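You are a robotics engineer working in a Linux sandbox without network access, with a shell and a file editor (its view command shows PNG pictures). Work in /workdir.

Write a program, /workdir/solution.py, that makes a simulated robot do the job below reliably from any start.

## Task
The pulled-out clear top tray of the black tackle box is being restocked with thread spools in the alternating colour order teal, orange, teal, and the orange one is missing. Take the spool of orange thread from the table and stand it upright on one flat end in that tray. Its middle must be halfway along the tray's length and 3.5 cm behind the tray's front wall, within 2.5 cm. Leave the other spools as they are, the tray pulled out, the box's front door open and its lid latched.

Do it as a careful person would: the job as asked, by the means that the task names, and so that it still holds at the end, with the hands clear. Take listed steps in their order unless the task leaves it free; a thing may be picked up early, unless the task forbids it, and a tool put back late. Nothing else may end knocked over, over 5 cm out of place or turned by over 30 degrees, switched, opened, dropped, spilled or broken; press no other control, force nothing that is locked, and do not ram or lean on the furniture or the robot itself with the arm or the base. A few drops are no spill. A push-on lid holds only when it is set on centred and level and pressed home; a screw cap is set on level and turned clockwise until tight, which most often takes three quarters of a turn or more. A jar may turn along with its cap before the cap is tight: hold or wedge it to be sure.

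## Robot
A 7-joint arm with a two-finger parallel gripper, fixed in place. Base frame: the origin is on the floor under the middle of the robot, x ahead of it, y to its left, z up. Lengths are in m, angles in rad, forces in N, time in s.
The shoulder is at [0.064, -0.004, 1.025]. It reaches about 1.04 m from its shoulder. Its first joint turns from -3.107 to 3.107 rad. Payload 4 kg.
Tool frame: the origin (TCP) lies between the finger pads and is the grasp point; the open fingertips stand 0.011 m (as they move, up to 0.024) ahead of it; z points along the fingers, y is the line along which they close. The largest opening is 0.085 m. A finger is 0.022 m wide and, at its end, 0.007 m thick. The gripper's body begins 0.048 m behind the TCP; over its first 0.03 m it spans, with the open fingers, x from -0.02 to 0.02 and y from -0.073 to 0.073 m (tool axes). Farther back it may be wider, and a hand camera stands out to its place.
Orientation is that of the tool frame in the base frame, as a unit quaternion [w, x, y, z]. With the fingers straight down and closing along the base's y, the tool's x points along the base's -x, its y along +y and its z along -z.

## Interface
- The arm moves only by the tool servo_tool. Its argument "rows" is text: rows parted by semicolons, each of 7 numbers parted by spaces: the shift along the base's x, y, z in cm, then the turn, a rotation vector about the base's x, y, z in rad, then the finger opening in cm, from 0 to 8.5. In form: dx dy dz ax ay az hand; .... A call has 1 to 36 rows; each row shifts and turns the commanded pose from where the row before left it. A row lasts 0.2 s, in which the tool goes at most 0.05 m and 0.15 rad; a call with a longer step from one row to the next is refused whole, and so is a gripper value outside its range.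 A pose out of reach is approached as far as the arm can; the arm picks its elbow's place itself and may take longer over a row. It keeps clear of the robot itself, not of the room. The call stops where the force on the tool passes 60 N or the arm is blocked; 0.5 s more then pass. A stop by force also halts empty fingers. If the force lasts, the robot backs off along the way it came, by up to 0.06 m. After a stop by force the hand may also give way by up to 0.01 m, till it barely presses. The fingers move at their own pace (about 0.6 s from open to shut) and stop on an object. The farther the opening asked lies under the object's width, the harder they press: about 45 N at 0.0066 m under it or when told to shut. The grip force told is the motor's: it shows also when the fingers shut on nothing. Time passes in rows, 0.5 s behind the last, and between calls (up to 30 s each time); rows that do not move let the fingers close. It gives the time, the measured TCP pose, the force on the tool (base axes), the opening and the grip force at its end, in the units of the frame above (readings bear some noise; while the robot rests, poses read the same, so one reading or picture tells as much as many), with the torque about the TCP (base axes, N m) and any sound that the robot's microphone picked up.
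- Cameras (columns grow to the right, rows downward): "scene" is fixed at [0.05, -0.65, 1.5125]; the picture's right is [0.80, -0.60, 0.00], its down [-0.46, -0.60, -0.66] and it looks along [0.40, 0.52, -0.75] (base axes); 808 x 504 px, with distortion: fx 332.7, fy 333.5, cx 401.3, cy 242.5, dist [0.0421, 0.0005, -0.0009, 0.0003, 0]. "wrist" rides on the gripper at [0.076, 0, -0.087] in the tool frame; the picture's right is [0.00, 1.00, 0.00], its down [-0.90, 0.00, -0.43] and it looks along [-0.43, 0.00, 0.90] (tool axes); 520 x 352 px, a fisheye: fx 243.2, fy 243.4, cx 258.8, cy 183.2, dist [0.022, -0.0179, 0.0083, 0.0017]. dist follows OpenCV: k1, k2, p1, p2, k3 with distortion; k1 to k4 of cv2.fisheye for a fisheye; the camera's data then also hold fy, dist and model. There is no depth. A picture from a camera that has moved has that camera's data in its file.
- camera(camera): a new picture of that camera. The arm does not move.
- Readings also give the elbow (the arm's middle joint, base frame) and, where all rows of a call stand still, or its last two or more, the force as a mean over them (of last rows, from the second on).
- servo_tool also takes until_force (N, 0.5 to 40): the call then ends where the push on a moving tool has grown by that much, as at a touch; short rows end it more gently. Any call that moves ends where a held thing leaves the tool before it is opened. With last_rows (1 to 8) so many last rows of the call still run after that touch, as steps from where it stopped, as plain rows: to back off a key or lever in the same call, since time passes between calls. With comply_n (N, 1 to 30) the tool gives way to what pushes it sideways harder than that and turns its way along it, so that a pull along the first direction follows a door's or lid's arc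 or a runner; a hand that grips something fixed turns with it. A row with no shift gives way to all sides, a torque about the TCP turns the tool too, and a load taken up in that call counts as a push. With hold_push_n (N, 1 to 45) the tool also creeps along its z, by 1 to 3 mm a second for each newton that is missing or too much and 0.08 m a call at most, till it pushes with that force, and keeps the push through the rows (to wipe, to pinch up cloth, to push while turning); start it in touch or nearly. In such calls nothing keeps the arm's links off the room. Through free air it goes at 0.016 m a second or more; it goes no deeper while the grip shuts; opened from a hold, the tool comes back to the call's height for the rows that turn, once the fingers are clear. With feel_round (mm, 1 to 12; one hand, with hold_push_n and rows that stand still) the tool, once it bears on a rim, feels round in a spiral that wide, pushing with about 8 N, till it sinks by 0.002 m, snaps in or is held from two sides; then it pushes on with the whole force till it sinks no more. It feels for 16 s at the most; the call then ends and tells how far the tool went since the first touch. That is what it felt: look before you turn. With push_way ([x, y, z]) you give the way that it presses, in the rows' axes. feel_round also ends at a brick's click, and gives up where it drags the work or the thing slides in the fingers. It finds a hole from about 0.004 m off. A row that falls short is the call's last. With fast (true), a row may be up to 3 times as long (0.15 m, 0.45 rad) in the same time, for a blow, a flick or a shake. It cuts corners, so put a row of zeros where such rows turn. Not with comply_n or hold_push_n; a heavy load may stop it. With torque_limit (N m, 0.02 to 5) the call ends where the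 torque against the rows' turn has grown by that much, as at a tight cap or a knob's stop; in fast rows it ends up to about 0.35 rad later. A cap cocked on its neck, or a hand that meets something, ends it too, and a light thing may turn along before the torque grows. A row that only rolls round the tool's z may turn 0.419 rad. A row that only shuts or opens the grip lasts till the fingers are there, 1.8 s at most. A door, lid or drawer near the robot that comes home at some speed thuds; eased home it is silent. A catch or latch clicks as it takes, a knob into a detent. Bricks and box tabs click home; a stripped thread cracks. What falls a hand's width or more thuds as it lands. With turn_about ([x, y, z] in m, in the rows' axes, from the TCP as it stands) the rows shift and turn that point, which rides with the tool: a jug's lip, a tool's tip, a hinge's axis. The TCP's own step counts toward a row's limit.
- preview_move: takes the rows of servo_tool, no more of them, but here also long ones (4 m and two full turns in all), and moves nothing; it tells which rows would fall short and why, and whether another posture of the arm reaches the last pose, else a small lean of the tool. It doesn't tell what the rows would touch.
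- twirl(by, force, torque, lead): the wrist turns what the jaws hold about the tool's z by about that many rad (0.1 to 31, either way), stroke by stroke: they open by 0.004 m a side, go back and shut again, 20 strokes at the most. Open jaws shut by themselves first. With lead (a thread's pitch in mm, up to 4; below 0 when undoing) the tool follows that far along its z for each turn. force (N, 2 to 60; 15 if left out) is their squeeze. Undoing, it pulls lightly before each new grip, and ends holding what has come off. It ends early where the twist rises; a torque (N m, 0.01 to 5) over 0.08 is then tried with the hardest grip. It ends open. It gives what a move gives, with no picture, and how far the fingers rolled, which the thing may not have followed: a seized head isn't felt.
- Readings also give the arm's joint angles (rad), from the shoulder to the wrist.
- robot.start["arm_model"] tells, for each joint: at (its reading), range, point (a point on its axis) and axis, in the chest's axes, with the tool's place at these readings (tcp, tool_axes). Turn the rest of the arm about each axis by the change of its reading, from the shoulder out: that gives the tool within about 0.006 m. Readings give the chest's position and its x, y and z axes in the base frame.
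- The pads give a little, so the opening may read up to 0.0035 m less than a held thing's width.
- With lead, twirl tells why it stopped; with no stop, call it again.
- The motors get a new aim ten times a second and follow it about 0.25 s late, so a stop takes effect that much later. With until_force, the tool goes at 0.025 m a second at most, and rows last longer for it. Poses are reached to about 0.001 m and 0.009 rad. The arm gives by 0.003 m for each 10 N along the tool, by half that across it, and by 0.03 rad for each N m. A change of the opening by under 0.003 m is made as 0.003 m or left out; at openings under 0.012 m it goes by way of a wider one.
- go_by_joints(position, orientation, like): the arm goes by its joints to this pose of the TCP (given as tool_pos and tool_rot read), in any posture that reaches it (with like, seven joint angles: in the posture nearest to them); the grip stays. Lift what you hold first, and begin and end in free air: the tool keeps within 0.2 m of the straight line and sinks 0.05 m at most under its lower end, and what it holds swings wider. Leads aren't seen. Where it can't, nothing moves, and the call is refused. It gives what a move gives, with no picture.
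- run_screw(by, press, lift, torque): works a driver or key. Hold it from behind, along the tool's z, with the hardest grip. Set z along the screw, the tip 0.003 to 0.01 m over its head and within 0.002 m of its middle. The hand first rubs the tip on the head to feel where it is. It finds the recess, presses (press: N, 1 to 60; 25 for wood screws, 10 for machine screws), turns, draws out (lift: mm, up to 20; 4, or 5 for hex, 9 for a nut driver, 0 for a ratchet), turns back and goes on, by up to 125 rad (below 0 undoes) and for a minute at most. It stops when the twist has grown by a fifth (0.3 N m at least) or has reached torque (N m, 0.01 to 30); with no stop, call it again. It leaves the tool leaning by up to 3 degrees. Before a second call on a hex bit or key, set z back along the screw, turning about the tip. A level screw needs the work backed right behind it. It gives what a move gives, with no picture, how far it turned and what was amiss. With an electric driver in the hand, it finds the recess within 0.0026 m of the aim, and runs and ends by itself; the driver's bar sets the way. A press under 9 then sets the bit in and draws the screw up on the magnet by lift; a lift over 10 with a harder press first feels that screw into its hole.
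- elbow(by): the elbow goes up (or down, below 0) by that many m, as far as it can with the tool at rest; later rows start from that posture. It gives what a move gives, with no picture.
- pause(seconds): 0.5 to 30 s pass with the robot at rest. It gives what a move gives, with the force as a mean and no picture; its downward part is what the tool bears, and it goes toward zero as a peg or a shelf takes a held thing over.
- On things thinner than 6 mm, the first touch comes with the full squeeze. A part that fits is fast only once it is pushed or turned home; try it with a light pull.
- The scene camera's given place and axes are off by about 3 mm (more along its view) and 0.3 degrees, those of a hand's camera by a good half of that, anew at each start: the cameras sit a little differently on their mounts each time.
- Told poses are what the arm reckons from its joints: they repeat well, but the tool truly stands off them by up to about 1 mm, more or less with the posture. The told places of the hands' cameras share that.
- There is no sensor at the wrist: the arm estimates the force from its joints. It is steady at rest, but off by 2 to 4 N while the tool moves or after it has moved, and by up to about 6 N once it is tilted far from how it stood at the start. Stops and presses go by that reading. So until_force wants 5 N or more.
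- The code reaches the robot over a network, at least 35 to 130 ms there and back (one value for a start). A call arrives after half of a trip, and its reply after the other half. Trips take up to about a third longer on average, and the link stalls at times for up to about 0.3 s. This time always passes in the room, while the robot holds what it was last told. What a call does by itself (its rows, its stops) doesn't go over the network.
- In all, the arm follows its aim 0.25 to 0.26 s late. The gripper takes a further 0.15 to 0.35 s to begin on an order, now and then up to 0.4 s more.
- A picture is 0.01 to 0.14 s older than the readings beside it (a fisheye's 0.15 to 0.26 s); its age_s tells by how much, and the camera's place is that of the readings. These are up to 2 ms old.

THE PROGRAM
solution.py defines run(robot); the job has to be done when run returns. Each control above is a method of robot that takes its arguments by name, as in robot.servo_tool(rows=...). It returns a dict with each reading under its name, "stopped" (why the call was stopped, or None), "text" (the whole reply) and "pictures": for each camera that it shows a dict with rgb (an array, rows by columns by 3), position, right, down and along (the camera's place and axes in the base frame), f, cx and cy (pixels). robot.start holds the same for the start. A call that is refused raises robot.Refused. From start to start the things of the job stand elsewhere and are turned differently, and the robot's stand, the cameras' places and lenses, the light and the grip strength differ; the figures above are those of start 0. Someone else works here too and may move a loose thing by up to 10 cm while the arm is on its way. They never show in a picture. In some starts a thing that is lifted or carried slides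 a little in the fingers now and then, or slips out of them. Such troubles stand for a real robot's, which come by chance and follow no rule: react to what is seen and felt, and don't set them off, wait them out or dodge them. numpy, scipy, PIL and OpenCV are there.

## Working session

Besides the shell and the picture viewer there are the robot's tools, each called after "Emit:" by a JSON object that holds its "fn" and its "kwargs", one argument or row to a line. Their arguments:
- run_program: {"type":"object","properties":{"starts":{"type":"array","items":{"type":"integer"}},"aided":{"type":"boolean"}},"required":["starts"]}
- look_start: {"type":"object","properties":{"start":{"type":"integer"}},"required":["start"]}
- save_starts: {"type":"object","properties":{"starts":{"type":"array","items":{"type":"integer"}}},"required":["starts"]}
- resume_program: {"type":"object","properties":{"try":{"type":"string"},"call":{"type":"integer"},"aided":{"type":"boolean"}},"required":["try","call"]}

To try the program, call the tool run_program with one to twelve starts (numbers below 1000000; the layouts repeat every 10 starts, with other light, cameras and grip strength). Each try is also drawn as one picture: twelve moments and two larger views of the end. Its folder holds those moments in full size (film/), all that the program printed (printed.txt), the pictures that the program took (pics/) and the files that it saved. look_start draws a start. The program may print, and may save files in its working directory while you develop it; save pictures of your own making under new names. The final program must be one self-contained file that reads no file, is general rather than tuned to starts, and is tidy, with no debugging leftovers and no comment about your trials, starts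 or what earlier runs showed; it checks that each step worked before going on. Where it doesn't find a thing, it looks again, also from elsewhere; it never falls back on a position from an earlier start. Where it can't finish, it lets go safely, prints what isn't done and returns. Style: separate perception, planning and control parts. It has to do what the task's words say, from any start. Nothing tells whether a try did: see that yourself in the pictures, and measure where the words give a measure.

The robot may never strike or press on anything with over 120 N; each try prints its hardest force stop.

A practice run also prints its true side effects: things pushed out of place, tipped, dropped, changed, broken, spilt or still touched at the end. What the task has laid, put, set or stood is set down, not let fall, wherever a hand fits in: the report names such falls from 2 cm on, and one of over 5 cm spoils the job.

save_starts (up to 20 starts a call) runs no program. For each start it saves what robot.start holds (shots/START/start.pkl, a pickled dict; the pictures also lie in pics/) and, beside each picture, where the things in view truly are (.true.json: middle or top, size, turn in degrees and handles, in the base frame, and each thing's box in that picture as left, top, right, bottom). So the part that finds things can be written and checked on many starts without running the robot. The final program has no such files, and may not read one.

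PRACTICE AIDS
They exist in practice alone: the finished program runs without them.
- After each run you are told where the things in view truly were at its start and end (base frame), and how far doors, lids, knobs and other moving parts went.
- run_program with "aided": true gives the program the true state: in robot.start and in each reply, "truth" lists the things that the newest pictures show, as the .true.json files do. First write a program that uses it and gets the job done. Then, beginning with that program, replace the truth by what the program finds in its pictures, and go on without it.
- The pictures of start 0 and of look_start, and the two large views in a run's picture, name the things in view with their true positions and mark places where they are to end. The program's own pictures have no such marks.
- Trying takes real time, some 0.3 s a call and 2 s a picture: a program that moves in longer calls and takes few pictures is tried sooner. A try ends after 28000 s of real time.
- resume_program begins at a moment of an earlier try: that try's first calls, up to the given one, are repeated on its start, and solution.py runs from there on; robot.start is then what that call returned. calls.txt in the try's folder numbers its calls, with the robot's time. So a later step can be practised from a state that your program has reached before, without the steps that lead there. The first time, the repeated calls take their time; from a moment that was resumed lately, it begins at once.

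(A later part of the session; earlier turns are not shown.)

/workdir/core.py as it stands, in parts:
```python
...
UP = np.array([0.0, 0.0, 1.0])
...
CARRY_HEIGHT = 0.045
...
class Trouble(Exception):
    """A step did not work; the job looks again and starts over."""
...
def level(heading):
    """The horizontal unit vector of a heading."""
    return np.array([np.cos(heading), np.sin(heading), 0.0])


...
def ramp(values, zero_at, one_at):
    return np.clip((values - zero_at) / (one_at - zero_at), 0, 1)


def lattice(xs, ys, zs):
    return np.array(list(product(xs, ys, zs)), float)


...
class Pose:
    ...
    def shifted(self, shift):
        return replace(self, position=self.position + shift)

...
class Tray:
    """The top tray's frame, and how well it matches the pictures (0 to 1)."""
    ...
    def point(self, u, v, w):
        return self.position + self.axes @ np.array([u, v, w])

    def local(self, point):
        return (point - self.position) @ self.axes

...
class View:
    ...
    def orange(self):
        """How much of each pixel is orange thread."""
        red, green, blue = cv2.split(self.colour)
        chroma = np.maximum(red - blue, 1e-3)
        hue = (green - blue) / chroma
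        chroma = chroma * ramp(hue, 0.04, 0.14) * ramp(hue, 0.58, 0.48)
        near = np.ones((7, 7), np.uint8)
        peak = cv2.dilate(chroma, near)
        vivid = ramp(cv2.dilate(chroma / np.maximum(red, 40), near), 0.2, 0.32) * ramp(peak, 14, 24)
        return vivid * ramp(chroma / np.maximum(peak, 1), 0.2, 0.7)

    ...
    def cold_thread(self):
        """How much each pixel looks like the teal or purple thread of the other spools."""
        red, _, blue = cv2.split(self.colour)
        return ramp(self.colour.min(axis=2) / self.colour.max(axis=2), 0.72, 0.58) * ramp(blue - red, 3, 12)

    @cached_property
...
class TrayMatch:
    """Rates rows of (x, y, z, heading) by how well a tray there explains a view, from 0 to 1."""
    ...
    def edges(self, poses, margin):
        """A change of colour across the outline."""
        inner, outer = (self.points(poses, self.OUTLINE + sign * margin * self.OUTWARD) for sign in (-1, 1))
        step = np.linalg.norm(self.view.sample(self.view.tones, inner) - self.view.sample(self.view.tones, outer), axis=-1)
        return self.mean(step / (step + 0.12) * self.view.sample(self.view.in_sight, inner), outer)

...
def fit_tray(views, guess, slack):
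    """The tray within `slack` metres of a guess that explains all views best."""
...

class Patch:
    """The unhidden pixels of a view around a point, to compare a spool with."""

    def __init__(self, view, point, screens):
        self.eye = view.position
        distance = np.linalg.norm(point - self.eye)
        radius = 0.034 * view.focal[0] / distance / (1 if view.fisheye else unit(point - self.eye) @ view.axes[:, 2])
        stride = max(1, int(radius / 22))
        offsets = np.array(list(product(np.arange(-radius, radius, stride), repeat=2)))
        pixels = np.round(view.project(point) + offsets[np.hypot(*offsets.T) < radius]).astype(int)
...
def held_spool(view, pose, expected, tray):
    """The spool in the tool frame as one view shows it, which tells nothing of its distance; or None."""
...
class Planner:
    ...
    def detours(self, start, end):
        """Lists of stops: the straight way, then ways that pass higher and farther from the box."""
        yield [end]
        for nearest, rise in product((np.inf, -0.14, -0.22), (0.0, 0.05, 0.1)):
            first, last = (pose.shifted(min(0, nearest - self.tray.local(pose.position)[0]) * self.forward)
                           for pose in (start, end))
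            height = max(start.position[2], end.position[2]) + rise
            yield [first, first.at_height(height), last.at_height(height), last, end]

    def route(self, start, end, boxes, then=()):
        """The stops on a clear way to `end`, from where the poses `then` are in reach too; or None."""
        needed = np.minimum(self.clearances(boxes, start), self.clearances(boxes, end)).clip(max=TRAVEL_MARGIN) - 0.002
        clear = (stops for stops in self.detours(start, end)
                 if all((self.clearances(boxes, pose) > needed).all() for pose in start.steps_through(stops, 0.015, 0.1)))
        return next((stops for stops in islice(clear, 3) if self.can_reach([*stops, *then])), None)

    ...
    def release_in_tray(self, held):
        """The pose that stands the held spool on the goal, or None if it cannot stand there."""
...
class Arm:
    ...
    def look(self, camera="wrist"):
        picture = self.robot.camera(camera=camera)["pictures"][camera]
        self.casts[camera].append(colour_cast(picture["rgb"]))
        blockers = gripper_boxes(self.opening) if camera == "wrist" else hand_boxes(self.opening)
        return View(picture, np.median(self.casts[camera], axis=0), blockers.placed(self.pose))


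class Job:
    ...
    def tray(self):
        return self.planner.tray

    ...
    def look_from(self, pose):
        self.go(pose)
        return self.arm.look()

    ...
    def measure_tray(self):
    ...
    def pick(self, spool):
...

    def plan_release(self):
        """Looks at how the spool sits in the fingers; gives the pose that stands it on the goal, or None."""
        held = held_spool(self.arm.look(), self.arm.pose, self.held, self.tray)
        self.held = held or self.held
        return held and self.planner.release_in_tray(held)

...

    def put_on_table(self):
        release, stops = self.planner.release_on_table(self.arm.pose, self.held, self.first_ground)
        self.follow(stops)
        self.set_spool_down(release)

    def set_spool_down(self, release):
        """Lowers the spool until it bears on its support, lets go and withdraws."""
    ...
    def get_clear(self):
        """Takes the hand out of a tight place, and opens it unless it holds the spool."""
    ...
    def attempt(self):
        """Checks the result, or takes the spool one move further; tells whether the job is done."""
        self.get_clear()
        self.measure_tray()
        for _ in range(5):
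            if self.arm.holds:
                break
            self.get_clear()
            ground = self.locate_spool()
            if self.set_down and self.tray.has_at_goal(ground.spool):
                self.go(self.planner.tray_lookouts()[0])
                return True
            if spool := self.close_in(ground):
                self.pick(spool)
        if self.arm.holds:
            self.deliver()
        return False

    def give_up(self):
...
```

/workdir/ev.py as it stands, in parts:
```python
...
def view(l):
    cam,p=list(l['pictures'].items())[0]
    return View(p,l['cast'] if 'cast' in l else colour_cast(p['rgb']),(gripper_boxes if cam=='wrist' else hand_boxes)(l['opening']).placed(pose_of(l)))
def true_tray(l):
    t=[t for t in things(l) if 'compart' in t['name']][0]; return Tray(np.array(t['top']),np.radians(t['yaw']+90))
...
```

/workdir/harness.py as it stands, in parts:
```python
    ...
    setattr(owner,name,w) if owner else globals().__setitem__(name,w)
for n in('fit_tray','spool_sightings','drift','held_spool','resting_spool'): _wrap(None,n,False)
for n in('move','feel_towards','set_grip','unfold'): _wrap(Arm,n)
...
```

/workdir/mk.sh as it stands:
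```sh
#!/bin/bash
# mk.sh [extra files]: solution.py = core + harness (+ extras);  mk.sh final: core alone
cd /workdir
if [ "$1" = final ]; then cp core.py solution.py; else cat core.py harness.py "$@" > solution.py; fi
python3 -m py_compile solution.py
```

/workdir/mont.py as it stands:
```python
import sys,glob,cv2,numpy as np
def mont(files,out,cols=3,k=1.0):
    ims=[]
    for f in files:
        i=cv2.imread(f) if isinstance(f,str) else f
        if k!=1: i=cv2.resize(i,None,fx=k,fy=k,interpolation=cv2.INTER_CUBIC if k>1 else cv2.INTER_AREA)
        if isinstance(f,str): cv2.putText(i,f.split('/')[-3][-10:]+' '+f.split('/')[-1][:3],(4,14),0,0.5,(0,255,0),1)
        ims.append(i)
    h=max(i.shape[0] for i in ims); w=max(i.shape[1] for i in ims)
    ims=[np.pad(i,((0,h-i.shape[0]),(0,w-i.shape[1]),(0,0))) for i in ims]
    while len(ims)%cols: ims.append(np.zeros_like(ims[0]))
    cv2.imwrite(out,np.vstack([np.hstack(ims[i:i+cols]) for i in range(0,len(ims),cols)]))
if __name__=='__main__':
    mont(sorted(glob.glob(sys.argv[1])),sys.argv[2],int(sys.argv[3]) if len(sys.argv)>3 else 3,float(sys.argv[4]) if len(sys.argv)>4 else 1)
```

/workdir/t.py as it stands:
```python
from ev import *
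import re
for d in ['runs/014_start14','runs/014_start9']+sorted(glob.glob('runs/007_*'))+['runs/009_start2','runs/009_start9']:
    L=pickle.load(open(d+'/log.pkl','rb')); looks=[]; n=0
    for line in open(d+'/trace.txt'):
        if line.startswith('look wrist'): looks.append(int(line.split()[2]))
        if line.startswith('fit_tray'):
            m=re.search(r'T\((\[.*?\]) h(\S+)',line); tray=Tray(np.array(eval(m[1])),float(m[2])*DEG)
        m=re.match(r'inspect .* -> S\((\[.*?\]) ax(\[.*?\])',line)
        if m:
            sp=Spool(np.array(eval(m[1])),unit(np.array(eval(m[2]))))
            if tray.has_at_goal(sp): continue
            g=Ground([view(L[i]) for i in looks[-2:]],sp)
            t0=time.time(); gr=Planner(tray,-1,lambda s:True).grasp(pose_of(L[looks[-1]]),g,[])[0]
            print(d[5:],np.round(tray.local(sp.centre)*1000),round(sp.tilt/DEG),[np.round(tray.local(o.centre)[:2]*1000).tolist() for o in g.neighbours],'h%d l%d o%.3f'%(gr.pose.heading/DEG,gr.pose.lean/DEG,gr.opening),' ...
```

```bash
cd /workdir && python3 - <<'E'
s=open('core.py').read()
def rep(a,b):
    global s
    assert s.count(a)==1,(s.count(a),a)
    s=s.replace(a,b)
rep('''        red, _, blue = cv2.split(self.colour)
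        return ramp(self.colour.min(axis=2) / self.colour.max(axis=2), 0.72, 0.58) * ramp(blue - red, 3, 12)
''','''        red, green, blue = cv2.split(self.colour)
        hue = (green - red) / np.maximum(blue - red, 1)
        vivid = ramp(self.colour.min(axis=2) / self.colour.max(axis=2), 0.84, 0.72)
        return vivid * ramp(blue - red, 4, 12) * ramp(abs(hue - 0.45), 0.25, 0.4)
''')
open('core.py','w').write(s)
E
python3 t.py | cut -c1-130; cat > t2.py <<'E'
from ev import *
# tray check in hover views: match at the true pose against the best match for a box that is believed to be elsewhere
rng=np.random.default_rng(0)
for d in sorted(glob.glob('runs/010_*')+glob.glob('runs/014_*')):
    L=pickle.load(open(d+'/log.pkl','rb')); n=0
    for i,l in enumerate(L):
        if 'wrist' not in l['pictures'] or l['opening']>0.04: continue
        try: t=true_tray(l)
        except: continue
        u,vv,w=t.local(np.array(l['tool_pos']))
        if not(-0.2<u<-0.16 and w>0.05) or n>=2: continue
        n+=1; v=view(l); M=TrayMatch(v)
        sc=lambda t:M(np.array([[*t.position,t.heading]]))[0]
        f=fit_tray([v],t,0.1)
        offs=[(0.015,0),(-0.015,0),(0,0.015),(0.03,0),(-0.03,0),(0,0.03),(0.06,0.06)]
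        print(d[5:],i,'true %.2f fit %.2f'%(sc(t),f.match),np.round(t.local(f.position)*1000),[round(fit_tray([v],Tray(t.point(a,b,0),t.heading),0.004).match,2) for a,b in [(0,0)]+offs])
E
python3 t2.py
```

```text
014_start14 [-314.    6.  -94.] 0 [[-324.0, 105.0]] h7 l25 o0.062 1.8s
014_start14 [-54. -10.  14.] 0 [[-40.0, -93.0]] h6 l17 o0.062 0.7s
014_start14 [-42.  18.  16.] 90 [[-44.0, 100.0], [-42.0, 99.0]] h-1 l20 o0.062 0.8s
014_start14 [-315.   50.  -98.] 0 [[-326.0, 110.0], [-324.0, 106.0]] h-53 l25 o0.062 1.8s
014_start14 [-55. -31.  14.] 0 [[-41.0, -91.0]] h6 l17 o0.046 0.6s
014_start14 [-43. -53.  15.] 90 [[-44.0, -96.0], [-43.0, -98.0]] h-2 l33 o0.046 0.8s
014_start14 [-43. -51.  15.] 90 [[-44.0, -96.0], [-41.0, -92.0]] h-3 l20 o0.062 0.8s
014_start14 [-45. -52.  16.] 90 [[-46.0, -96.0], [-46.0, -95.0]] h-3 l20 o0.046 0.8s
014_start14 [-339.   50.  -95.] 0 [[-336.0, 106.0], [-334.0, 105.0]] h51 l25 o0.062 2.0s
014_start9 [-314.    7.  -96.] 0 [[-323.0, 105.0]] h7 l25 o0.062 1.9s
014_start9 [-53.  13.  15.] 0 [[-46.0, 101.0], [-41.0, 98.0]] h6 l17 o0.062 0.7s
014_start9 [-15.  32.  13.] 0 [[-45.0, 100.0], [-41.0, 97.0]] h21 l33 o0.062 0.7s
014_start9 [-46.  25.  13.] 0 [[-42.0, 105.0]] h7 l17 o0.062 0.7s
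014_start9 [-47. -44.  15.] 90 [[-44.0, -96.0], [-44.0, -99.0]] h5 l20 o0.046 0.8s
014_start9 [-363.   37.  -95.] 0 [[-330.0, 106.0], [-327.0, 104.0]] h7 l25 o0.062 1.9s
007_start11 [-312.    8.  -98.] 2 [] h7 l25 o0.062 1.7s
007_start19 [-313.    6.  -98.] 2 [] h7 l25 o0.062 1.7s
007_start19 [-395.   -4.  -98.] 3 [] h-67 l17 o0.046 1.8s
007_start3 [-308.    6. -104.] 2 [] h37 l25 o0.062 1.9s
007_start3 [-248.   29. -104.] 1 [] h7 l25 o0.062 1.7s
007_start4 [-313.    1.  -96.] 2 [[-324.0, 100.0]] h-8 l25 o0.062 1.9s
007_start7 [-315.   12.  -93.] 1 [[-325.0, 111.0], [-325.0, 110.0]] h8 l25 o0.062 1.9s
007_start7 [-216.   11.  -96.] 1 [] h7 l25 o0.062 1.5s
007_start9 [-315.    5.  -95.] 4 [[-323.0, 103.0]] h-37 l25 o0.062 1.8s
009_start2 [-313.    6.  -97.] 0 [[-322.0, 105.0]] h7 l25 o0.062 1.8s
009_start2 [-334.  -14.  -97.] 0 [] h51 l25 o0.062 1.7s
009_start2 [-216.   11.  -94.] 90 [] h5 l33 o0.062 1.8s
009_start2 [-276.   52.  -97.] 0 [[-324.0, 104.0]] h6 l25 o0.062 1.6s
009_start2 [-165.   27.  -97.] 0 [] h7 l42 o0.062 1.2s
009_start2 [-125.    1.  -89.] 32 [] h11 l33 o0.046 1.0s
009_start2 [-272.   10.  -97.] 0 [] h7 l25 o0.062 1.6s
009_start9 [-389.    8.  -96.] 0 [] h-7 l25 o0.062 1.6s
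009_start9 [-185.   14.  -94.] 0 [] h7 l25 o0.062 1.3s
009_start9 [-420.  -28.  -93.] 90 [] h-5 l33 o0.046 2.0s
009_start9 [-387.   60.  -97.] 0 [[-328.0, 106.0], [-323.0, 105.0]] h7 l25 o0.062 2.0s
009_start9 [-124.   13.  -88.] 26 [] h6 l33 o0.046 0.8s
009_start9 [-390.   51.  -94.] 0 [[-331.0, 106.0], [-327.0, 104.0]] h7 l25 o0.062 1.8s
009_start9 [-390.   51.  -96.] 0 [[-329.0, 106.0], [-325.0, 105.0]] h-7 l25 o0.062 1.8s
009_start9 [-172.   12.  -96.] 0 [] h7 l42 o0.062 1.2s
010_start2 54 true 0.48 fit 0.50 [ 1. -5. -2.] [np.float64(0.52), np.float64(0.4), np.float64(0.45), np.float64(0.38), np.float64(0.24), np.float64(0.43), np.float64(0.38), np.float64(0.15)]
010_start2 151 true 0.47 fit 0.55 [-2. -5.  0.] [np.float64(0.54), np.float64(0.36), np.float64(0.47), np.float64(0.39), np.float64(0.16), np.float64(0.46), np.float64(0.39), np.float64(0.12)]
010_start9 25 true 0.45 fit 0.50 [-59. -86. -24.] [np.float64(0.52), np.float64(0.39), np.float64(0.44), np.float64(0.41), np.float64(0.19), np.float64(0.44), np.float64(0.38), np.float64(0.12)]
010_start9 46 true 0.44 fit 0.52 [-31.   0.  -1.] [np.float64(0.49), np.float64(0.43), np.float64(0.48), np.float64(0.36), np.float64(0.27), np.float64(0.52), np.float64(0.35), np.float64(0.24)]
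014_start14 26 true 0.41 fit 0.53 [ 38. -62. -40.] [np.float64(0.55), np.float64(0.33), np.float64(0.47), np.float64(0.4), np.float64(0.18), np.float64(0.46), np.float64(0.4), np.float64(0.12)]
014_start14 54 true 0.41 fit 0.51 [-52. -87. -33.] [np.float64(0.5), np.float64(0.37), np.float64(0.46), np.float64(0.38), np.float64(0.23), np.float64(0.45), np.float64(0.39), np.float64(0.15)]
014_start2 29 true 0.25 fit 0.50 [-57. -86. -19.] [np.float64(0.34), np.float64(0.16), np.float64(0.41), np.float64(0.22), np.float64(0.09), np.float64(0.44), np.float64(0.21), np.float64(0.08)]
014_start2 57 true 0.46 fit 0.53 [-22. -11.  -2.] [np.float64(0.5), np.float64(0.36), np.float64(0.45), np.float64(0.37), np.float64(0.21), np.float64(0.44), np.float64(0.36), np.float64(0.13)]
014_start9 26 true 0.43 fit 0.52 [ 15. -48. -24.] [np.float64(0.55), np.float64(0.34), np.float64(0.47), np.float64(0.41), np.float64(0.17), np.float64(0.44), np.float64(0.39), np.float64(0.11)]
014_start9 47 true 0.43 fit 0.50 [  3. -51. -33.] [np.float64(0.49), np.float64(0.4), np.float64(0.44), np.float64(0.36), np.float64(0.25), np.float64(0.46), np.float64(0.36), np.float64(0.18)]
```

```bash
cd /workdir && cat > t2.py <<'E'
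from ev import *
rng=np.random.default_rng(0)
R={'far':([],[]),'over':([],[])}
for d in sorted(glob.glob('runs/010_*')+glob.glob('runs/014_*')+glob.glob('runs/007_*')+glob.glob('runs/009_*')):
    L=pickle.load(open(d+'/log.pkl','rb'))
    for i,l in enumerate(L):
        if 'wrist' not in l['pictures'] or l['opening']>0.04: continue
        try: t=true_tray(l)
        except: continue
        u,vv,w=t.local(np.array(l['tool_pos']))
        k='far' if -0.2<u<-0.16 else 'over' if u>-0.06 else None
        if not k or not 0.06<w<0.1 or abs(vv)>0.015: continue
        v=view(l); M=TrayMatch(v)
        def sc(p):
            P=p+lattice(*[np.linspace(-0.006,0.006,5)]*2,[0])
            return M.edges(np.column_stack([P,np.full(len(P),t.heading)]),0.004).max()
        R[k][0].append(sc(t.position+rng.uniform(-0.004,0.004,3)))
        for _ in range(6): R[k][1].append(sc(t.position+rng.uniform(0.03,0.1)*level(rng.uniform(0,7))))
for k,(a,b) in R.items(): print(k,len(a),np.round(np.percentile(a,[0,10,50]),2),np.round(np.percentile(b,[50,80,90,100]),2))
E
python3 t2.py
```

```text
far 20 [0.42 0.69 0.77] [0.5  0.62 0.65 0.7 ]
over 36 [0.77 0.79 0.82] [0.48 0.56 0.61 0.75]
```

```bash
cd /workdir && python3 - <<'E'
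s=open('core.py').read()
def rep(a,b):
    global s
    assert s.count(a)==1,(s.count(a),a)
    s=s.replace(a,b)
rep("for nearest, rise in product((np.inf, -0.14, -0.22), (0.0, 0.05, 0.1)):","for rise, nearest in product((0.0, 0.05, 0.1), (np.inf, -0.14, -0.22)):")
rep("islice(clear, 3)","islice(clear, 4)")
rep('''class Patch:
''','''def shows_outline(view, tray):
    """Whether a view shows the tray's outline within a few millimetres of where it is taken to be."""
    shifts = np.linspace(-0.006, 0.006, 5)
    poses = np.array([[*position, tray.heading] for position in tray.position + lattice(shifts, shifts, [0])])
    return TrayMatch(view).edges(poses, 0.004).max() > 0.66


class Patch:
''')
a=s.index('    def plan_release(self):'); b=s.index('    def put_on_table(self):')
s=s[:a]+'''    def plan_release(self, view):
        """Notes how the spool sits in the fingers; gives the pose that stands it on the goal, or None."""
        held = held_spool(view, self.arm.pose, self.held, self.tray)
        self.held = held or self.held
        return held and self.planner.release_in_tray(held)

    def deliver(self, tray_just_measured):
        """Carries the spool over the front wall to the goal; one that cannot stand there goes to the table."""
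        release = self.plan_release(self.arm.look())
        for short_of_goal in (0.14, 0.0):
            if release:
                view = self.look_from(release.shifted(CARRY_HEIGHT * UP - short_of_goal * self.planner.forward))
                release = self.plan_release(view)
        if not release:
            self.put_on_table()
        elif tray_just_measured or shows_outline(view, self.tray):
            self.set_spool_down(release)
            self.set_down = True
        else:
            raise Trouble("the tray is not where it was")

'''+s[b:]
rep('''        self.measure_tray()
        for _ in range(5):
            if self.arm.holds:
                break
            self.get_clear()
''','''        self.measure_tray()
        if self.arm.holds:
            self.deliver(tray_just_measured=True)
            return False
        for _ in range(5):
            self.get_clear()
''')
rep('''                self.pick(spool)
        if self.arm.holds:
            self.deliver()
        return False
''','''                self.pick(spool)
                self.deliver(tray_just_measured=False)
                break
        return False
''')
open('core.py','w').write(s)
h=open('harness.py').read()
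h=h.replace("'held_spool','resting_spool'","'held_spool','resting_spool','shows_outline'")
open('harness.py','w').write(h)
E
cat > sc.py <<'E'
SEED=5; NDROPS=5
def SCENARIO(rng,k):
    return rng.uniform(-0.17,-0.11),rng.uniform(-0.03,0.03),rng.uniform(0.06,0.085),rng.uniform(10,50),rng.uniform(-10,20)
E
./mk.sh sc.py drops.py
```

```text
(no output)
```

Emit:
{"fn": "run_program", "kwargs": {
  "starts": [11,3,7,15],
  "aided": true
}}

```text
start 11: the program ran to its end; ended at 1168 s after 1553 calls; force stops 0; side effects: spool tipped; spool was dropped, not set down; thread spool was let fall 15 cm into its place; picture: runs/015_start11/film.png
truly, at the start (base frame, m): thread spool middle [0.55, -0.1, 0.768], turned -90.0 degrees; tackle box top tray compartment top [0.862, -0.065, 0.865], turned -83.0 degrees; thread spool middle [0.53, 0.0, 0.768], turned -90.0 degrees; curtain ring middle [0.59, 0.078, 0.76], turned -90.0 degrees; curtain ring middle [0.59, 0.125, 0.76], turned -90.0 degrees; curtain ring middle [0.64, 0.078, 0.76], turned -90.0 degrees; curtain ring middle [0.64, 0.125, 0.76], turned -90.0 degrees; curtain ring middle [0.69, 0.078, 0.76], turned -90.0 degrees; catalog middle [0.535, -0.29, 0.757], turned -96.0 degrees; thread spool middle [0.81, 0.029, 0.878], turned -90.0 degrees; curtain ring middle [0.69, 0.125, 0.76], turned -90.0 degrees; tackle box lid latch middle [0.872, -0.064, 0.979], turned to 0.0 degrees (shut 0.0, open 90.0); thread spool middle [0.834, -0.169, 0.878], turned -90.0 degrees; tackle box top tray middle [0.861, -0.065, 0.87], slid to 0.12 (shut 0.0, open 0.12); cream tube middle [0.72, -0.27, 0.77], turned -165.0 degrees; tackle box front door middle [0.815, -0.069, 0.767], turned to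 92.0 degrees (shut 0.0, open 92.0)
truly, at the end (base frame, m): thread spool middle [0.743, -0.051, 0.774], turned 173.0 degrees; tackle box top tray compartment top [0.863, -0.065, 0.865], turned -83.0 degrees; thread spool middle [0.53, 0.0, 0.768], turned -90.0 degrees; curtain ring middle [0.59, 0.078, 0.76], turned -90.0 degrees; curtain ring middle [0.59, 0.125, 0.76], turned -90.0 degrees; curtain ring middle [0.64, 0.078, 0.76], turned -90.0 degrees; curtain ring middle [0.64, 0.125, 0.76], turned -90.0 degrees
truly, parts that move: tackle box lid latch turns from 0 (shut) to 90 (open) degrees: 0 at the start, 0 to 0 on the way, 0 at the end; tackle box top tray slides from 0 (shut) to 120 (open) mm: 120 at the start, 118.5 to 120 on the way, 118.5 at the end; tackle box front door turns from 0 (shut) to 92 (open) degrees: 92 at the start, 92 to 92 on the way, 92 at the end; tackle box handle turns from 0 (shut) to 90 (open) degrees: -0 at the start, -0 to -0 on the way, -0 at the end; tackle box lid turns from 0 (shut) to 100 (open) degrees: -0 at the start, -0 to -0 on the way, -0 at the end; tackle box middle tray slides from 0 (shut) to 120 (open) mm: 0 at the start, 0 to 0 on the way, 0 at the end; tackle box bottom tray slides from 0 (shut) to 120 (open) mm: 0 at the start, 0 to 0 on the way, 0 at the end
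0 dropped uvw[-229, 64, -94] t90 y-10.0 -> OK 4 passes 129s ['the spool slipped out of the fingers'] uvw[-35, 1, 14] t0 y43.0
1 dropped uvw[-82, 15, -84] t178 y159.0 -> OK 2 passes 52s [] uvw[-37, 3, 14] t180 y158.0
2 dropped uvw[-116, 31, -90] t149 y173.0 -> FAILED 10 passes 855s ['the orange spool is not to be seen', 'the orange spool is not to be seen', 'the orange spool is not to be seen', 'the orange spool is not to be seen', 'the orange spool is not to be seen', 'the orange spool is not to be seen', 'the orange spool is not to be seen', 'the orange spool is not to be seen', 'the orange spool is not to be seen', 'the orange spool is not to be seen'] uvw[-116, 31, -90] t149 y173.0
Not done: the orange spool was not seen standing upright at its place in the tray.

start 3: the program ran to its end; ended at 723 s after 723 calls; force stops 0; side effects: spool tipped; spool was dropped, not set down; picture: runs/015_start3/film.png
truly, at the start (base frame, m): thread spool middle [0.5, 0.0, 0.768], turned -90.0 degrees; tackle box top tray compartment top [0.812, 0.035, 0.865], turned -83.0 degrees; thread spool middle [0.48, 0.1, 0.768], turned -90.0 degrees; curtain ring middle [0.54, 0.178, 0.76], turned -90.0 degrees; curtain ring middle [0.54, 0.225, 0.76], turned -90.0 degrees; curtain ring middle [0.59, 0.178, 0.76], turned -90.0 degrees; curtain ring middle [0.59, 0.225, 0.76], turned -90.0 degrees; thread spool middle [0.76, 0.129, 0.878], turned -90.0 degrees; curtain ring middle [0.64, 0.178, 0.76], turned -90.0 degrees; curtain ring middle [0.64, 0.225, 0.76], turned -90.0 degrees; tackle box lid latch middle [0.822, 0.036, 0.979], turned to 0.0 degrees (shut 0.0, open 90.0)
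truly, at the end (base frame, m): thread spool middle [0.776, 0.029, 0.878], turned 77.0 degrees; tackle box top tray compartment top [0.815, 0.035, 0.865], turned -83.0 degrees; tackle box lid latch middle [0.822, 0.036, 0.979], turned to 0.0 degrees (shut 0.0, open 90.0); thread spool middle [0.787, -0.069, 0.878], turned -90.0 degrees; thread spool middle [0.763, 0.129, 0.878], turned -90.0 degrees; tackle box top tray middle [0.814, 0.035, 0.87], slid to 0.1173 (shut 0.0, open 0.12); tackle box handle middle [0.916, 0.047, 1.054], turned to -0.0 degrees (shut 0.0, open 90.0); thread spool middle [0.473, 0.105, 0.768], turned -92.0 degrees; tackle box front door middle [0.765, 0.03, 0.767], turned to 92.0 degrees (shut 0.0, open 92.0); tackle box lid middle [0.934, 0.05, 1.016], turned to -0.0 degrees (shut 0.0, open 100.0); curtain ring middle [0.59, 0.178, 0.76], turned -90.0 degrees; cream tube middle [0.669, -0.17, 0.77], turned -165.0 degrees; curtain ring middle [0.64, 0.178, 0.76], turned -90.0 degrees; curtain ring middle [0.54, 0.178, 0.76], turned -90.0 degrees; curtain ring middle [0.59, 0.225, 0.76], turned -90.0 degrees; curtain ring middle [0.64, 0.225, 0.76], turned -90.0 degrees
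truly, parts that move: tackle box lid latch turns from 0 (shut) to 90 (open) degrees: 0 at the start, 0 to 0 on the way, 0 at the end; tackle box top tray slides from 0 (shut) to 120 (open) mm: 120 at the start, 117.3 to 120 on the way, 117.3 at the end; tackle box handle turns from 0 (shut) to 90 (open) degrees: -0 at the start, -0 to -0 on the way, -0 at the end; tackle box front door turns from 0 (shut) to 92 (open) degrees: 92 at the start, 92 to 92 on the way, 92 at the end; tackle box lid turns from 0 (shut) to 100 (open) degrees: -0 at the start, -0 to -0 on the way, -0 at the end; tackle box middle tray slides from 0 (shut) to 120 (open) mm: 0 at the start, 0 to 0 on the way, 0 at the end; tackle box bottom tray slides from 0 (shut) to 120 (open) mm: 0 at the start, 0 to 0 on the way, 0 at the end
0 dropped uvw[-188, 15, -96] t90 y-85.0 -> OK 3 passes 102s [] uvw[-34, 0, 12] t0 y151.0
1 dropped uvw[-256, 8, -97] t0 y171.0 -> OK 2 passes 54s [] uvw[-35, -1, 13] t0 y171.0
2 dropped uvw[-176, -24, -97] t90 y92.0 -> OK 6 passes 221s ['the spool slipped out of the fingers', 'the spool slipped out of the fingers', 'the spool slipped out of the fingers'] uvw[-35, 2, 11] t0 y66.0
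3 dropped uvw[-301, 30, -96] t90 y49.0 -> OK 3 passes 101s [] uvw[-35, 2, 12] t0 y-43.0
4 dropped uvw[-329, 40, -96] t90 y-153.0 -> OK 3 passes 102s [] uvw[-34, 0, 12] t180 y77.0

start 7: the program ran to its end; ended at 574 s after 581 calls; force stops 0; side effects: spool was dropped, not set down; picture: runs/015_start7/film.png
truly, at the start (base frame, m): thread spool middle [0.55, -0.1, 0.768], turned -90.0 degrees; tackle box top tray compartment top [0.862, -0.065, 0.865], turned -83.0 degrees; thread spool middle [0.53, 0.0, 0.768], turned -90.0 degrees; catalog middle [0.535, -0.29, 0.757], turned -96.0 degrees; curtain ring middle [0.59, 0.078, 0.76], turned -90.0 degrees; curtain ring middle [0.64, 0.078, 0.76], turned -90.0 degrees; curtain ring middle [0.59, 0.125, 0.76], turned -90.0 degrees; curtain ring middle [0.64, 0.125, 0.76], turned -90.0 degrees; curtain ring middle [0.69, 0.078, 0.76], turned -90.0 degrees; thread spool middle [0.81, 0.029, 0.878], turned -90.0 degrees; cream tube middle [0.719, -0.27, 0.77], turned -165.0 degrees; thread spool middle [0.834, -0.169, 0.878], turned -90.0 degrees; tackle box lid latch middle [0.872, -0.064, 0.979], turned to 0.0 degrees (shut 0.0, open 90.0)
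truly, at the end (base frame, m): thread spool middle [0.829, -0.072, 0.878], turned -161.0 degrees; tackle box top tray compartment top [0.865, -0.065, 0.865], turned -83.0 degrees; tackle box lid latch middle [0.872, -0.064, 0.979], turned to 0.0 degrees (shut 0.0, open 90.0); thread spool middle [0.837, -0.169, 0.878], turned -90.0 degrees; thread spool middle [0.813, 0.029, 0.878], turned -90.0 degrees; tackle box top tray middle [0.864, -0.065, 0.87], slid to 0.1172 (shut 0.0, open 0.12); tackle box handle middle [0.966, -0.053, 1.054], turned to -0.0 degrees (shut 0.0, open 90.0); thread spool middle [0.53, 0.0, 0.768], turned -90.0 degrees; tackle box front door middle [0.815, -0.07, 0.767], turned to 92.0 degrees (shut 0.0, open 92.0); tackle box lid middle [0.984, -0.05, 1.016], turned to -0.0 degrees (shut 0.0, open 100.0); curtain ring middle [0.64, 0.078, 0.76], turned -90.0 degrees; curtain ring middle [0.69, 0.078, 0.76], turned -90.0 degrees; cream tube middle [0.719, -0.27, 0.77], turned -165.0 degrees; curtain ring middle [0.59, 0.078, 0.76], turned -90.0 degrees; curtain ring middle [0.64, 0.125, 0.76], turned -90.0 degrees; curtain ring middle [0.69, 0.125, 0.76], turned -90.0 degrees
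truly, parts that move: tackle box lid latch turns from 0 (shut) to 90 (open) degrees: 0 at the start, 0 to 0 on the way, 0 at the end; tackle box top tray slides from 0 (shut) to 120 (open) mm: 120 at the start, 117.2 to 120 on the way, 117.2 at the end; tackle box handle turns from 0 (shut) to 90 (open) degrees: -0 at the start, -0 to -0 on the way, -0 at the end; tackle box front door turns from 0 (shut) to 92 (open) degrees: 92 at the start, 92 to 92 on the way, 92 at the end; tackle box lid turns from 0 (shut) to 100 (open) degrees: -0 at the start, -0 to -0 on the way, -0 at the end; tackle box middle tray slides from 0 (shut) to 120 (open) mm: 0 at the start, 0 to 0 on the way, 0 at the end; tackle box bottom tray slides from 0 (shut) to 120 (open) mm: 0 at the start, 0 to 0 on the way, 0 at the end
0 dropped uvw[-251, 27, -95] t0 y-108.0 -> OK 2 passes 54s [] uvw[-36, -4, 15] t0 y-99.0
1 dropped uvw[-102, -3, -84] t178 y-114.0 -> OK 2 passes 54s [] uvw[-40, -5, 14] t180 y-113.0
2 dropped uvw[-127, -18, -89] t139 y-119.0 -> OK 3 passes 88s [] uvw[-39, -4, 14] t180 y-134.0
3 dropped uvw[-252, 135, -95] t90 y-20.0 -> OK 3 passes 104s [] uvw[-39, -5, 13] t0 y118.0
4 dropped uvw[-124, 17, -89] t57 y40.0 -> OK 3 passes 125s [] uvw[-38, -5, 14] t0 y-161.0

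start 15: the program ran to its end; ended at 1088 s after 913 calls; force stops 0; side effects: spool was dropped, not set down; thread spool was let fall 15 cm into its place; picture: runs/015_start15/film.png
truly, at the start (base frame, m): thread spool middle [0.55, -0.05, 0.768], turned -90.0 degrees; tackle box top tray compartment top [0.862, -0.015, 0.865], turned -83.0 degrees; thread spool middle [0.53, 0.05, 0.768], turned -90.0 degrees; curtain ring middle [0.59, 0.128, 0.76], turned -90.0 degrees; curtain ring middle [0.64, 0.128, 0.76], turned -90.0 degrees; catalog middle [0.535, -0.24, 0.757], turned -96.0 degrees; curtain ring middle [0.59, 0.175, 0.76], turned -90.0 degrees; curtain ring middle [0.64, 0.175, 0.76], turned -90.0 degrees; thread spool middle [0.81, 0.079, 0.878], turned -90.0 degrees; curtain ring middle [0.69, 0.128, 0.76], turned -90.0 degrees; tackle box lid latch middle [0.872, -0.014, 0.979], turned to 0.0 degrees (shut 0.0, open 90.0); curtain ring middle [0.69, 0.175, 0.76], turned -90.0 degrees; thread spool middle [0.834, -0.119, 0.878], turned -90.0 degrees; cream tube middle [0.719, -0.22, 0.77], turned -165.0 degrees; tackle box top tray middle [0.861, -0.015, 0.87], slid to 0.12 (shut 0.0, open 0.12)
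truly, at the end (base frame, m): thread spool middle [0.742, 0.01, 0.774], turned 95.0 degrees; tackle box top tray compartment top [0.863, -0.015, 0.865], turned -83.0 degrees; thread spool middle [0.53, 0.05, 0.768], turned -90.0 degrees; curtain ring middle [0.59, 0.128, 0.76], turned -90.0 degrees; curtain ring middle [0.59, 0.175, 0.76], turned -90.0 degrees
truly, parts that move: tackle box lid latch turns from 0 (shut) to 90 (open) degrees: 0 at the start, 0 to 0 on the way, 0 at the end; tackle box top tray slides from 0 (shut) to 120 (open) mm: 120 at the start, 119.3 to 120 on the way, 119.3 at the end; tackle box handle turns from 0 (shut) to 90 (open) degrees: -0 at the start, -0 to -0 on the way, -0 at the end; tackle box front door turns from 0 (shut) to 92 (open) degrees: 92 at the start, 92 to 92 on the way, 92 at the end; tackle box lid turns from 0 (shut) to 100 (open) degrees: -0 at the start, -0 to -0 on the way, -0 at the end; tackle box middle tray slides from 0 (shut) to 120 (open) mm: 0 at the start, 0 to 0 on the way, 0 at the end; tackle box bottom tray slides from 0 (shut) to 120 (open) mm: 0 at the start, 0 to 0 on the way, 0 at the end
0 dropped uvw[-255, -9, -98] t0 y-53.0 -> OK 2 passes 55s [] uvw[-37, -1, 12] t0 y-54.0
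1 dropped uvw[-205, 58, -95] t90 y-122.0 -> OK 3 passes 104s [] uvw[-37, 1, 13] t0 y54.0
2 dropped uvw[-116, 41, -90] t32 y95.0 -> FAILED 10 passes 827s ['the orange spool is not to be seen', 'the orange spool is not to be seen', 'the orange spool is not to be seen', 'the orange spool is not to be seen', 'the orange spool is not to be seen', 'the orange spool is not to be seen', 'the orange spool is not to be seen', 'the orange spool is not to be seen', 'the orange spool is not to be seen', 'the orange spool is not to be seen'] uvw[-116, 41, -90] t32 y95.0
Not done: the orange spool was not seen standing upright at its place in the tray.
```

```bash
cd /workdir && for s in 11 15; do echo "--- $s"; awk '/DROP 2/{f=1} f' runs/015_start$s/trace.txt | grep -E "^(====|inspect|resting|spool_sight|look|move|drift|.*RAISED)" | cut -c1-190 | sed -n 6,34p; done
```

```text
--- 11
move [P([0.465, -0.12, 1.084] h7 l15), 0.035] -> None @P([0.465, -0.12, 1.084] h7 l15) t=307.3 F=[0.8, 0.7, -2.3] o=0.0847 q=[-1.4, 0.4, -1.5, 1.6, -2.7, -1.2, -0.0] 0.0s
look wrist 74
look scene 75
spool_sightings  -> [S([0.3767, -0.2299, 0.7668] ax[0.06, -0.96, 0.27] t74 m0.70), S([0.4018, -0.2278, 0.767] ax[0.06, -0.98, 0.2] t78 m0.59), S([0.8582, -0.3229, 0.7665] ax[-0.44, 0.29, 0.8
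spool_sightings  -> [S([0.3963, -0.5066, 0.7664] ax[-0.99, -0.04, -0.17] t80 m0.61), S([0.3192, -0.4679, 0.7669] ax[0.97, 0.01, 0.24] t76 m0.57), S([0.3195, -0.4678, 0.7669] ax[0.96, 0.01, 0
move [P([0.544, -0.109, 0.884] h7 l30), 0.035] -> None @P([0.544, -0.109, 0.884] h8 l30) t=311.7 F=[-1.4, 2.2, -1.0] o=0.0847 q=[-1.0, 0.6, -0.9, 2.1, -2.1, -0.3, -0.5] 0.0s
look wrist 76
look scene 77
spool_sightings  -> [S([0.7543, -0.049, 0.7664] ax[-0.59, -0.09, 0.8] t37 m0.85)]  0.1s
spool_sightings  -> [S([0.3195, -0.4678, 0.7669] ax[0.96, 0.01, 0.26] t75 m0.58), S([0.3197, -0.4678, 0.7669] ax[0.96, 0.03, 0.27] t74 m0.57), S([0.7453, -0.0463, 0.7663] ax[-0.58, -0.12, 0.
move [P([0.577, -0.206, 1.044] h-23 l10), 0.035] -> None @P([0.576, -0.206, 1.044] h-23 l10) t=315.4 F=[0.2, 0.2, -1.6] o=0.0847 q=[-0.9, 0.6, -1.0, 1.2, -2.6, -1.3, -0.4] 0.0s
look wrist 78
look scene 79
spool_sightings  -> []  0.4s
spool_sightings  -> [S([0.3193, -0.4679, 0.7669] ax[0.97, 0.01, 0.25] t76 m0.57), S([0.3194, -0.4679, 0.7669] ax[0.97, 0.01, 0.25] t75 m0.58), S([0.7463, -0.0461, 0.7662] ax[-0.53, -0.13, 0.
move [P([0.551, -0.007, 1.044] h37 l10), 0.035] -> None @P([0.551, -0.008, 1.044] h37 l10) t=320.2 F=[-0.9, -0.8, -1.8] o=0.0847 q=[-0.8, 0.7, -1.3, 1.4, -2.5, -1.4, 0.2] 0.0s
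look wrist 80
look scene 81
spool_sightings  -> []  0.1s
spool_sightings  -> [S([0.3192, -0.4679, 0.7669] ax[0.97, 0.01, 0.24] t76 m0.58), S([0.3195, -0.4679, 0.7669] ax[0.97, 0.01, 0.26] t75 m0.58), S([0.3599, -0.4925, 0.7668] ax[0.93, 0.04, 0.36
move [P([0.756, 0.04, 0.939] h187 l-25), 0.035] -> None @P([0.756, 0.04, 0.939] h188 l-25) t=327.9 F=[-2.0, -0.4, -2.5] o=0.0847 q=[-0.5, 1.1, -1.4, 1.2, -1.8, -1.2, 2.5] 0.0s
look wrist 82
look scene 83
spool_sightings  -> [S([0.7425, -0.0527, 0.7663] ax[-0.46, -0.06, 0.88] t28 m0.92)]  0.1s
spool_sightings  -> [S([0.3192, -0.468, 0.7669] ax[0.97, 0.01, 0.24] t76 m0.57), S([0.3195, -0.4679, 0.7669] ax[0.97, 0.01, 0.26] t75 m0.58), S([0.7465, -0.0458, 0.7662] ax[-0.53, -0.14, 0.8
move [P([0.714, -0.044, 0.939] h-18 l10), 0.035] -> None @P([0.714, -0.043, 0.939] h-18 l10) t=338.4 F=[0.0, 0.2, -1.0] o=0.0847 q=[-0.4, 1.0, -1.1, 1.0, -2.2, -1.4, -0.7] 0.0s
move [P([0.714, -0.044, 0.856] h-18 l10), 0.035] -> None @P([0.714, -0.044, 0.856] h-18 l10) t=339.8 F=[-0.8, 0.3, -0.4] o=0.0847 q=[-0.5, 1.1, -1.0, 1.1, -2.1, -1.2, -0.8] 0.0s
look wrist 84
move [P([0.717, -0.069, 0.856] h32 l10), 0.035] -> None @P([0.718, -0.069, 0.857] h33 l10) t=342.6 F=[-0.8, 0.7, -1.7] o=0.0847 q=[-0.6, 1.2, -1.3, 1.1, -2.1, -1.3, 0.2] 0.0s
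--- 15
move [P([0.466, -0.065, 1.085] h7 l15), 0.035] -> None @P([0.466, -0.065, 1.084] h7 l15) t=264.0 F=[-0.4, 1.7, 1.6] o=0.0852 q=[0.8, 0.8, 2.1, 1.7, -0.9, 1.7, -1.9] 0.0s
look wrist 60
look scene 61
spool_sightings  -> [S([0.417, -0.174, 0.7675] ax[0.06, -0.97, 0.23] t77 m0.70), S([0.4039, -0.4449, 0.7677] ax[-0.22, 0.88, 0.42] t65 m0.69), S([0.3936, -0.1728, 0.768] ax[-0.1, 0.99, 0.12]
spool_sightings  -> [S([0.3424, -0.0513, 0.768] ax[0.02, 0.78, -0.63] t51 m0.82), S([0.7473, 0.0016, 0.7674] ax[0.62, -0.08, -0.78] t39 m0.77), S([0.3428, -0.0565, 0.768] ax[-0.08, -0.56, 0.
move [P([0.546, -0.055, 0.885] h7 l30), 0.035] -> None @P([0.545, -0.056, 0.885] h7 l30) t=268.2 F=[-1.3, -0.1, 1.2] o=0.0852 q=[0.7, 1.1, 1.7, 2.2, -1.6, 1.4, -1.5] 0.0s
look wrist 62
look scene 63
spool_sightings  -> [S([0.7541, 0.0134, 0.7677] ax[-0.58, -0.05, 0.81] t36 m0.82)]  0.2s
spool_sightings  -> [S([0.3424, -0.0514, 0.768] ax[0.02, 0.78, -0.63] t51 m0.81), S([0.7473, 0.0016, 0.7674] ax[0.62, -0.08, -0.78] t39 m0.76), S([0.3428, -0.0568, 0.768] ax[-0.08, -0.54, 0.
move [P([0.578, -0.152, 1.045] h-23 l10), 0.035] -> None @P([0.578, -0.151, 1.044] h-22 l10) t=271.4 F=[0.7, 0.5, 0.2] o=0.0852 q=[0.4, 1.0, 1.8, 1.4, -1.1, 1.7, -2.5] 0.0s
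look wrist 64
look scene 65
spool_sightings  -> [S([0.6117, -0.497, 0.7676] ax[0.24, 0.74, 0.62] t51 m0.53), S([0.4427, -0.2079, 0.7677] ax[0.68, 0.09, 0.73] t43 m0.47)]  0.4s
spool_sightings  -> [S([0.3425, -0.0517, 0.768] ax[0.03, 0.77, -0.64] t50 m0.81), S([0.748, 0.0011, 0.7672] ax[-0.6, 0.08, 0.79] t38 m0.76), S([0.3429, -0.0567, 0.768] ax[-0.08, -0.54, 0.83]
move [P([0.553, 0.047, 1.045] h37 l10), 0.035] -> None @P([0.552, 0.048, 1.044] h37 l10) t=275.8 F=[1.5, 0.8, 1.3] o=0.0852 q=[0.8, 0.8, 1.7, 1.5, -1.0, 1.7, -1.8] 0.0s
look wrist 66
look scene 67
spool_sightings  -> []  0.1s
spool_sightings  -> [S([0.3424, -0.0515, 0.768] ax[0.02, 0.78, -0.63] t51 m0.82), S([0.3432, -0.0571, 0.768] ax[0.07, 0.52, -0.85] t32 m0.73), S([0.7481, 0.0011, 0.7672] ax[-0.6, 0.09, 0.79]
move [P([0.759, 0.093, 0.94] h187 l-25), 0.035] -> None @P([0.76, 0.093, 0.939] h187 l-25) t=283.1 F=[-1.1, 1.2, -1.0] o=0.0852 q=[0.6, 0.9, 1.1, 1.2, -1.0, 1.0, 0.6] 0.0s
look wrist 68
look scene 69
spool_sightings  -> [S([0.7386, 0.0069, 0.7674] ax[-0.49, -0.04, 0.87] t29 m0.93)]  0.1s
spool_sightings  -> [S([0.3422, -0.0507, 0.768] ax[0.0, 0.79, -0.61] t52 m0.82), S([0.7474, 0.0017, 0.7673] ax[0.61, -0.07, -0.79] t38 m0.77), S([0.3428, -0.0568, 0.768] ax[-0.08, -0.54, 0.8
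move [P([0.71, 0.016, 0.939] h-18 l10), 0.035] -> None @P([0.71, 0.016, 0.938] h-18 l10) t=292.9 F=[1.5, 0.8, 0.9] o=0.0852 q=[0.6, 1.1, 1.5, 1.1, -1.2, 1.6, -2.9] 0.0s
move [P([0.71, 0.016, 0.857] h-18 l10), 0.035] -> None @P([0.71, 0.017, 0.857] h-18 l10) t=294.3 F=[0.0, 1.0, 1.7] o=0.0852 q=[0.6, 1.2, 1.4, 1.2, -1.3, 1.4, -2.8] 0.0s
look wrist 70
move [P([0.713, -0.009, 0.857] h32 l10), 0.035] -> None @P([0.713, -0.01, 0.858] h32 l10) t=297.0 F=[-0.2, 2.4, 0.8] o=0.0852 q=[0.4, 1.2, 1.3, 1.2, -1.2, 1.4, -1.9] 0.0s
```

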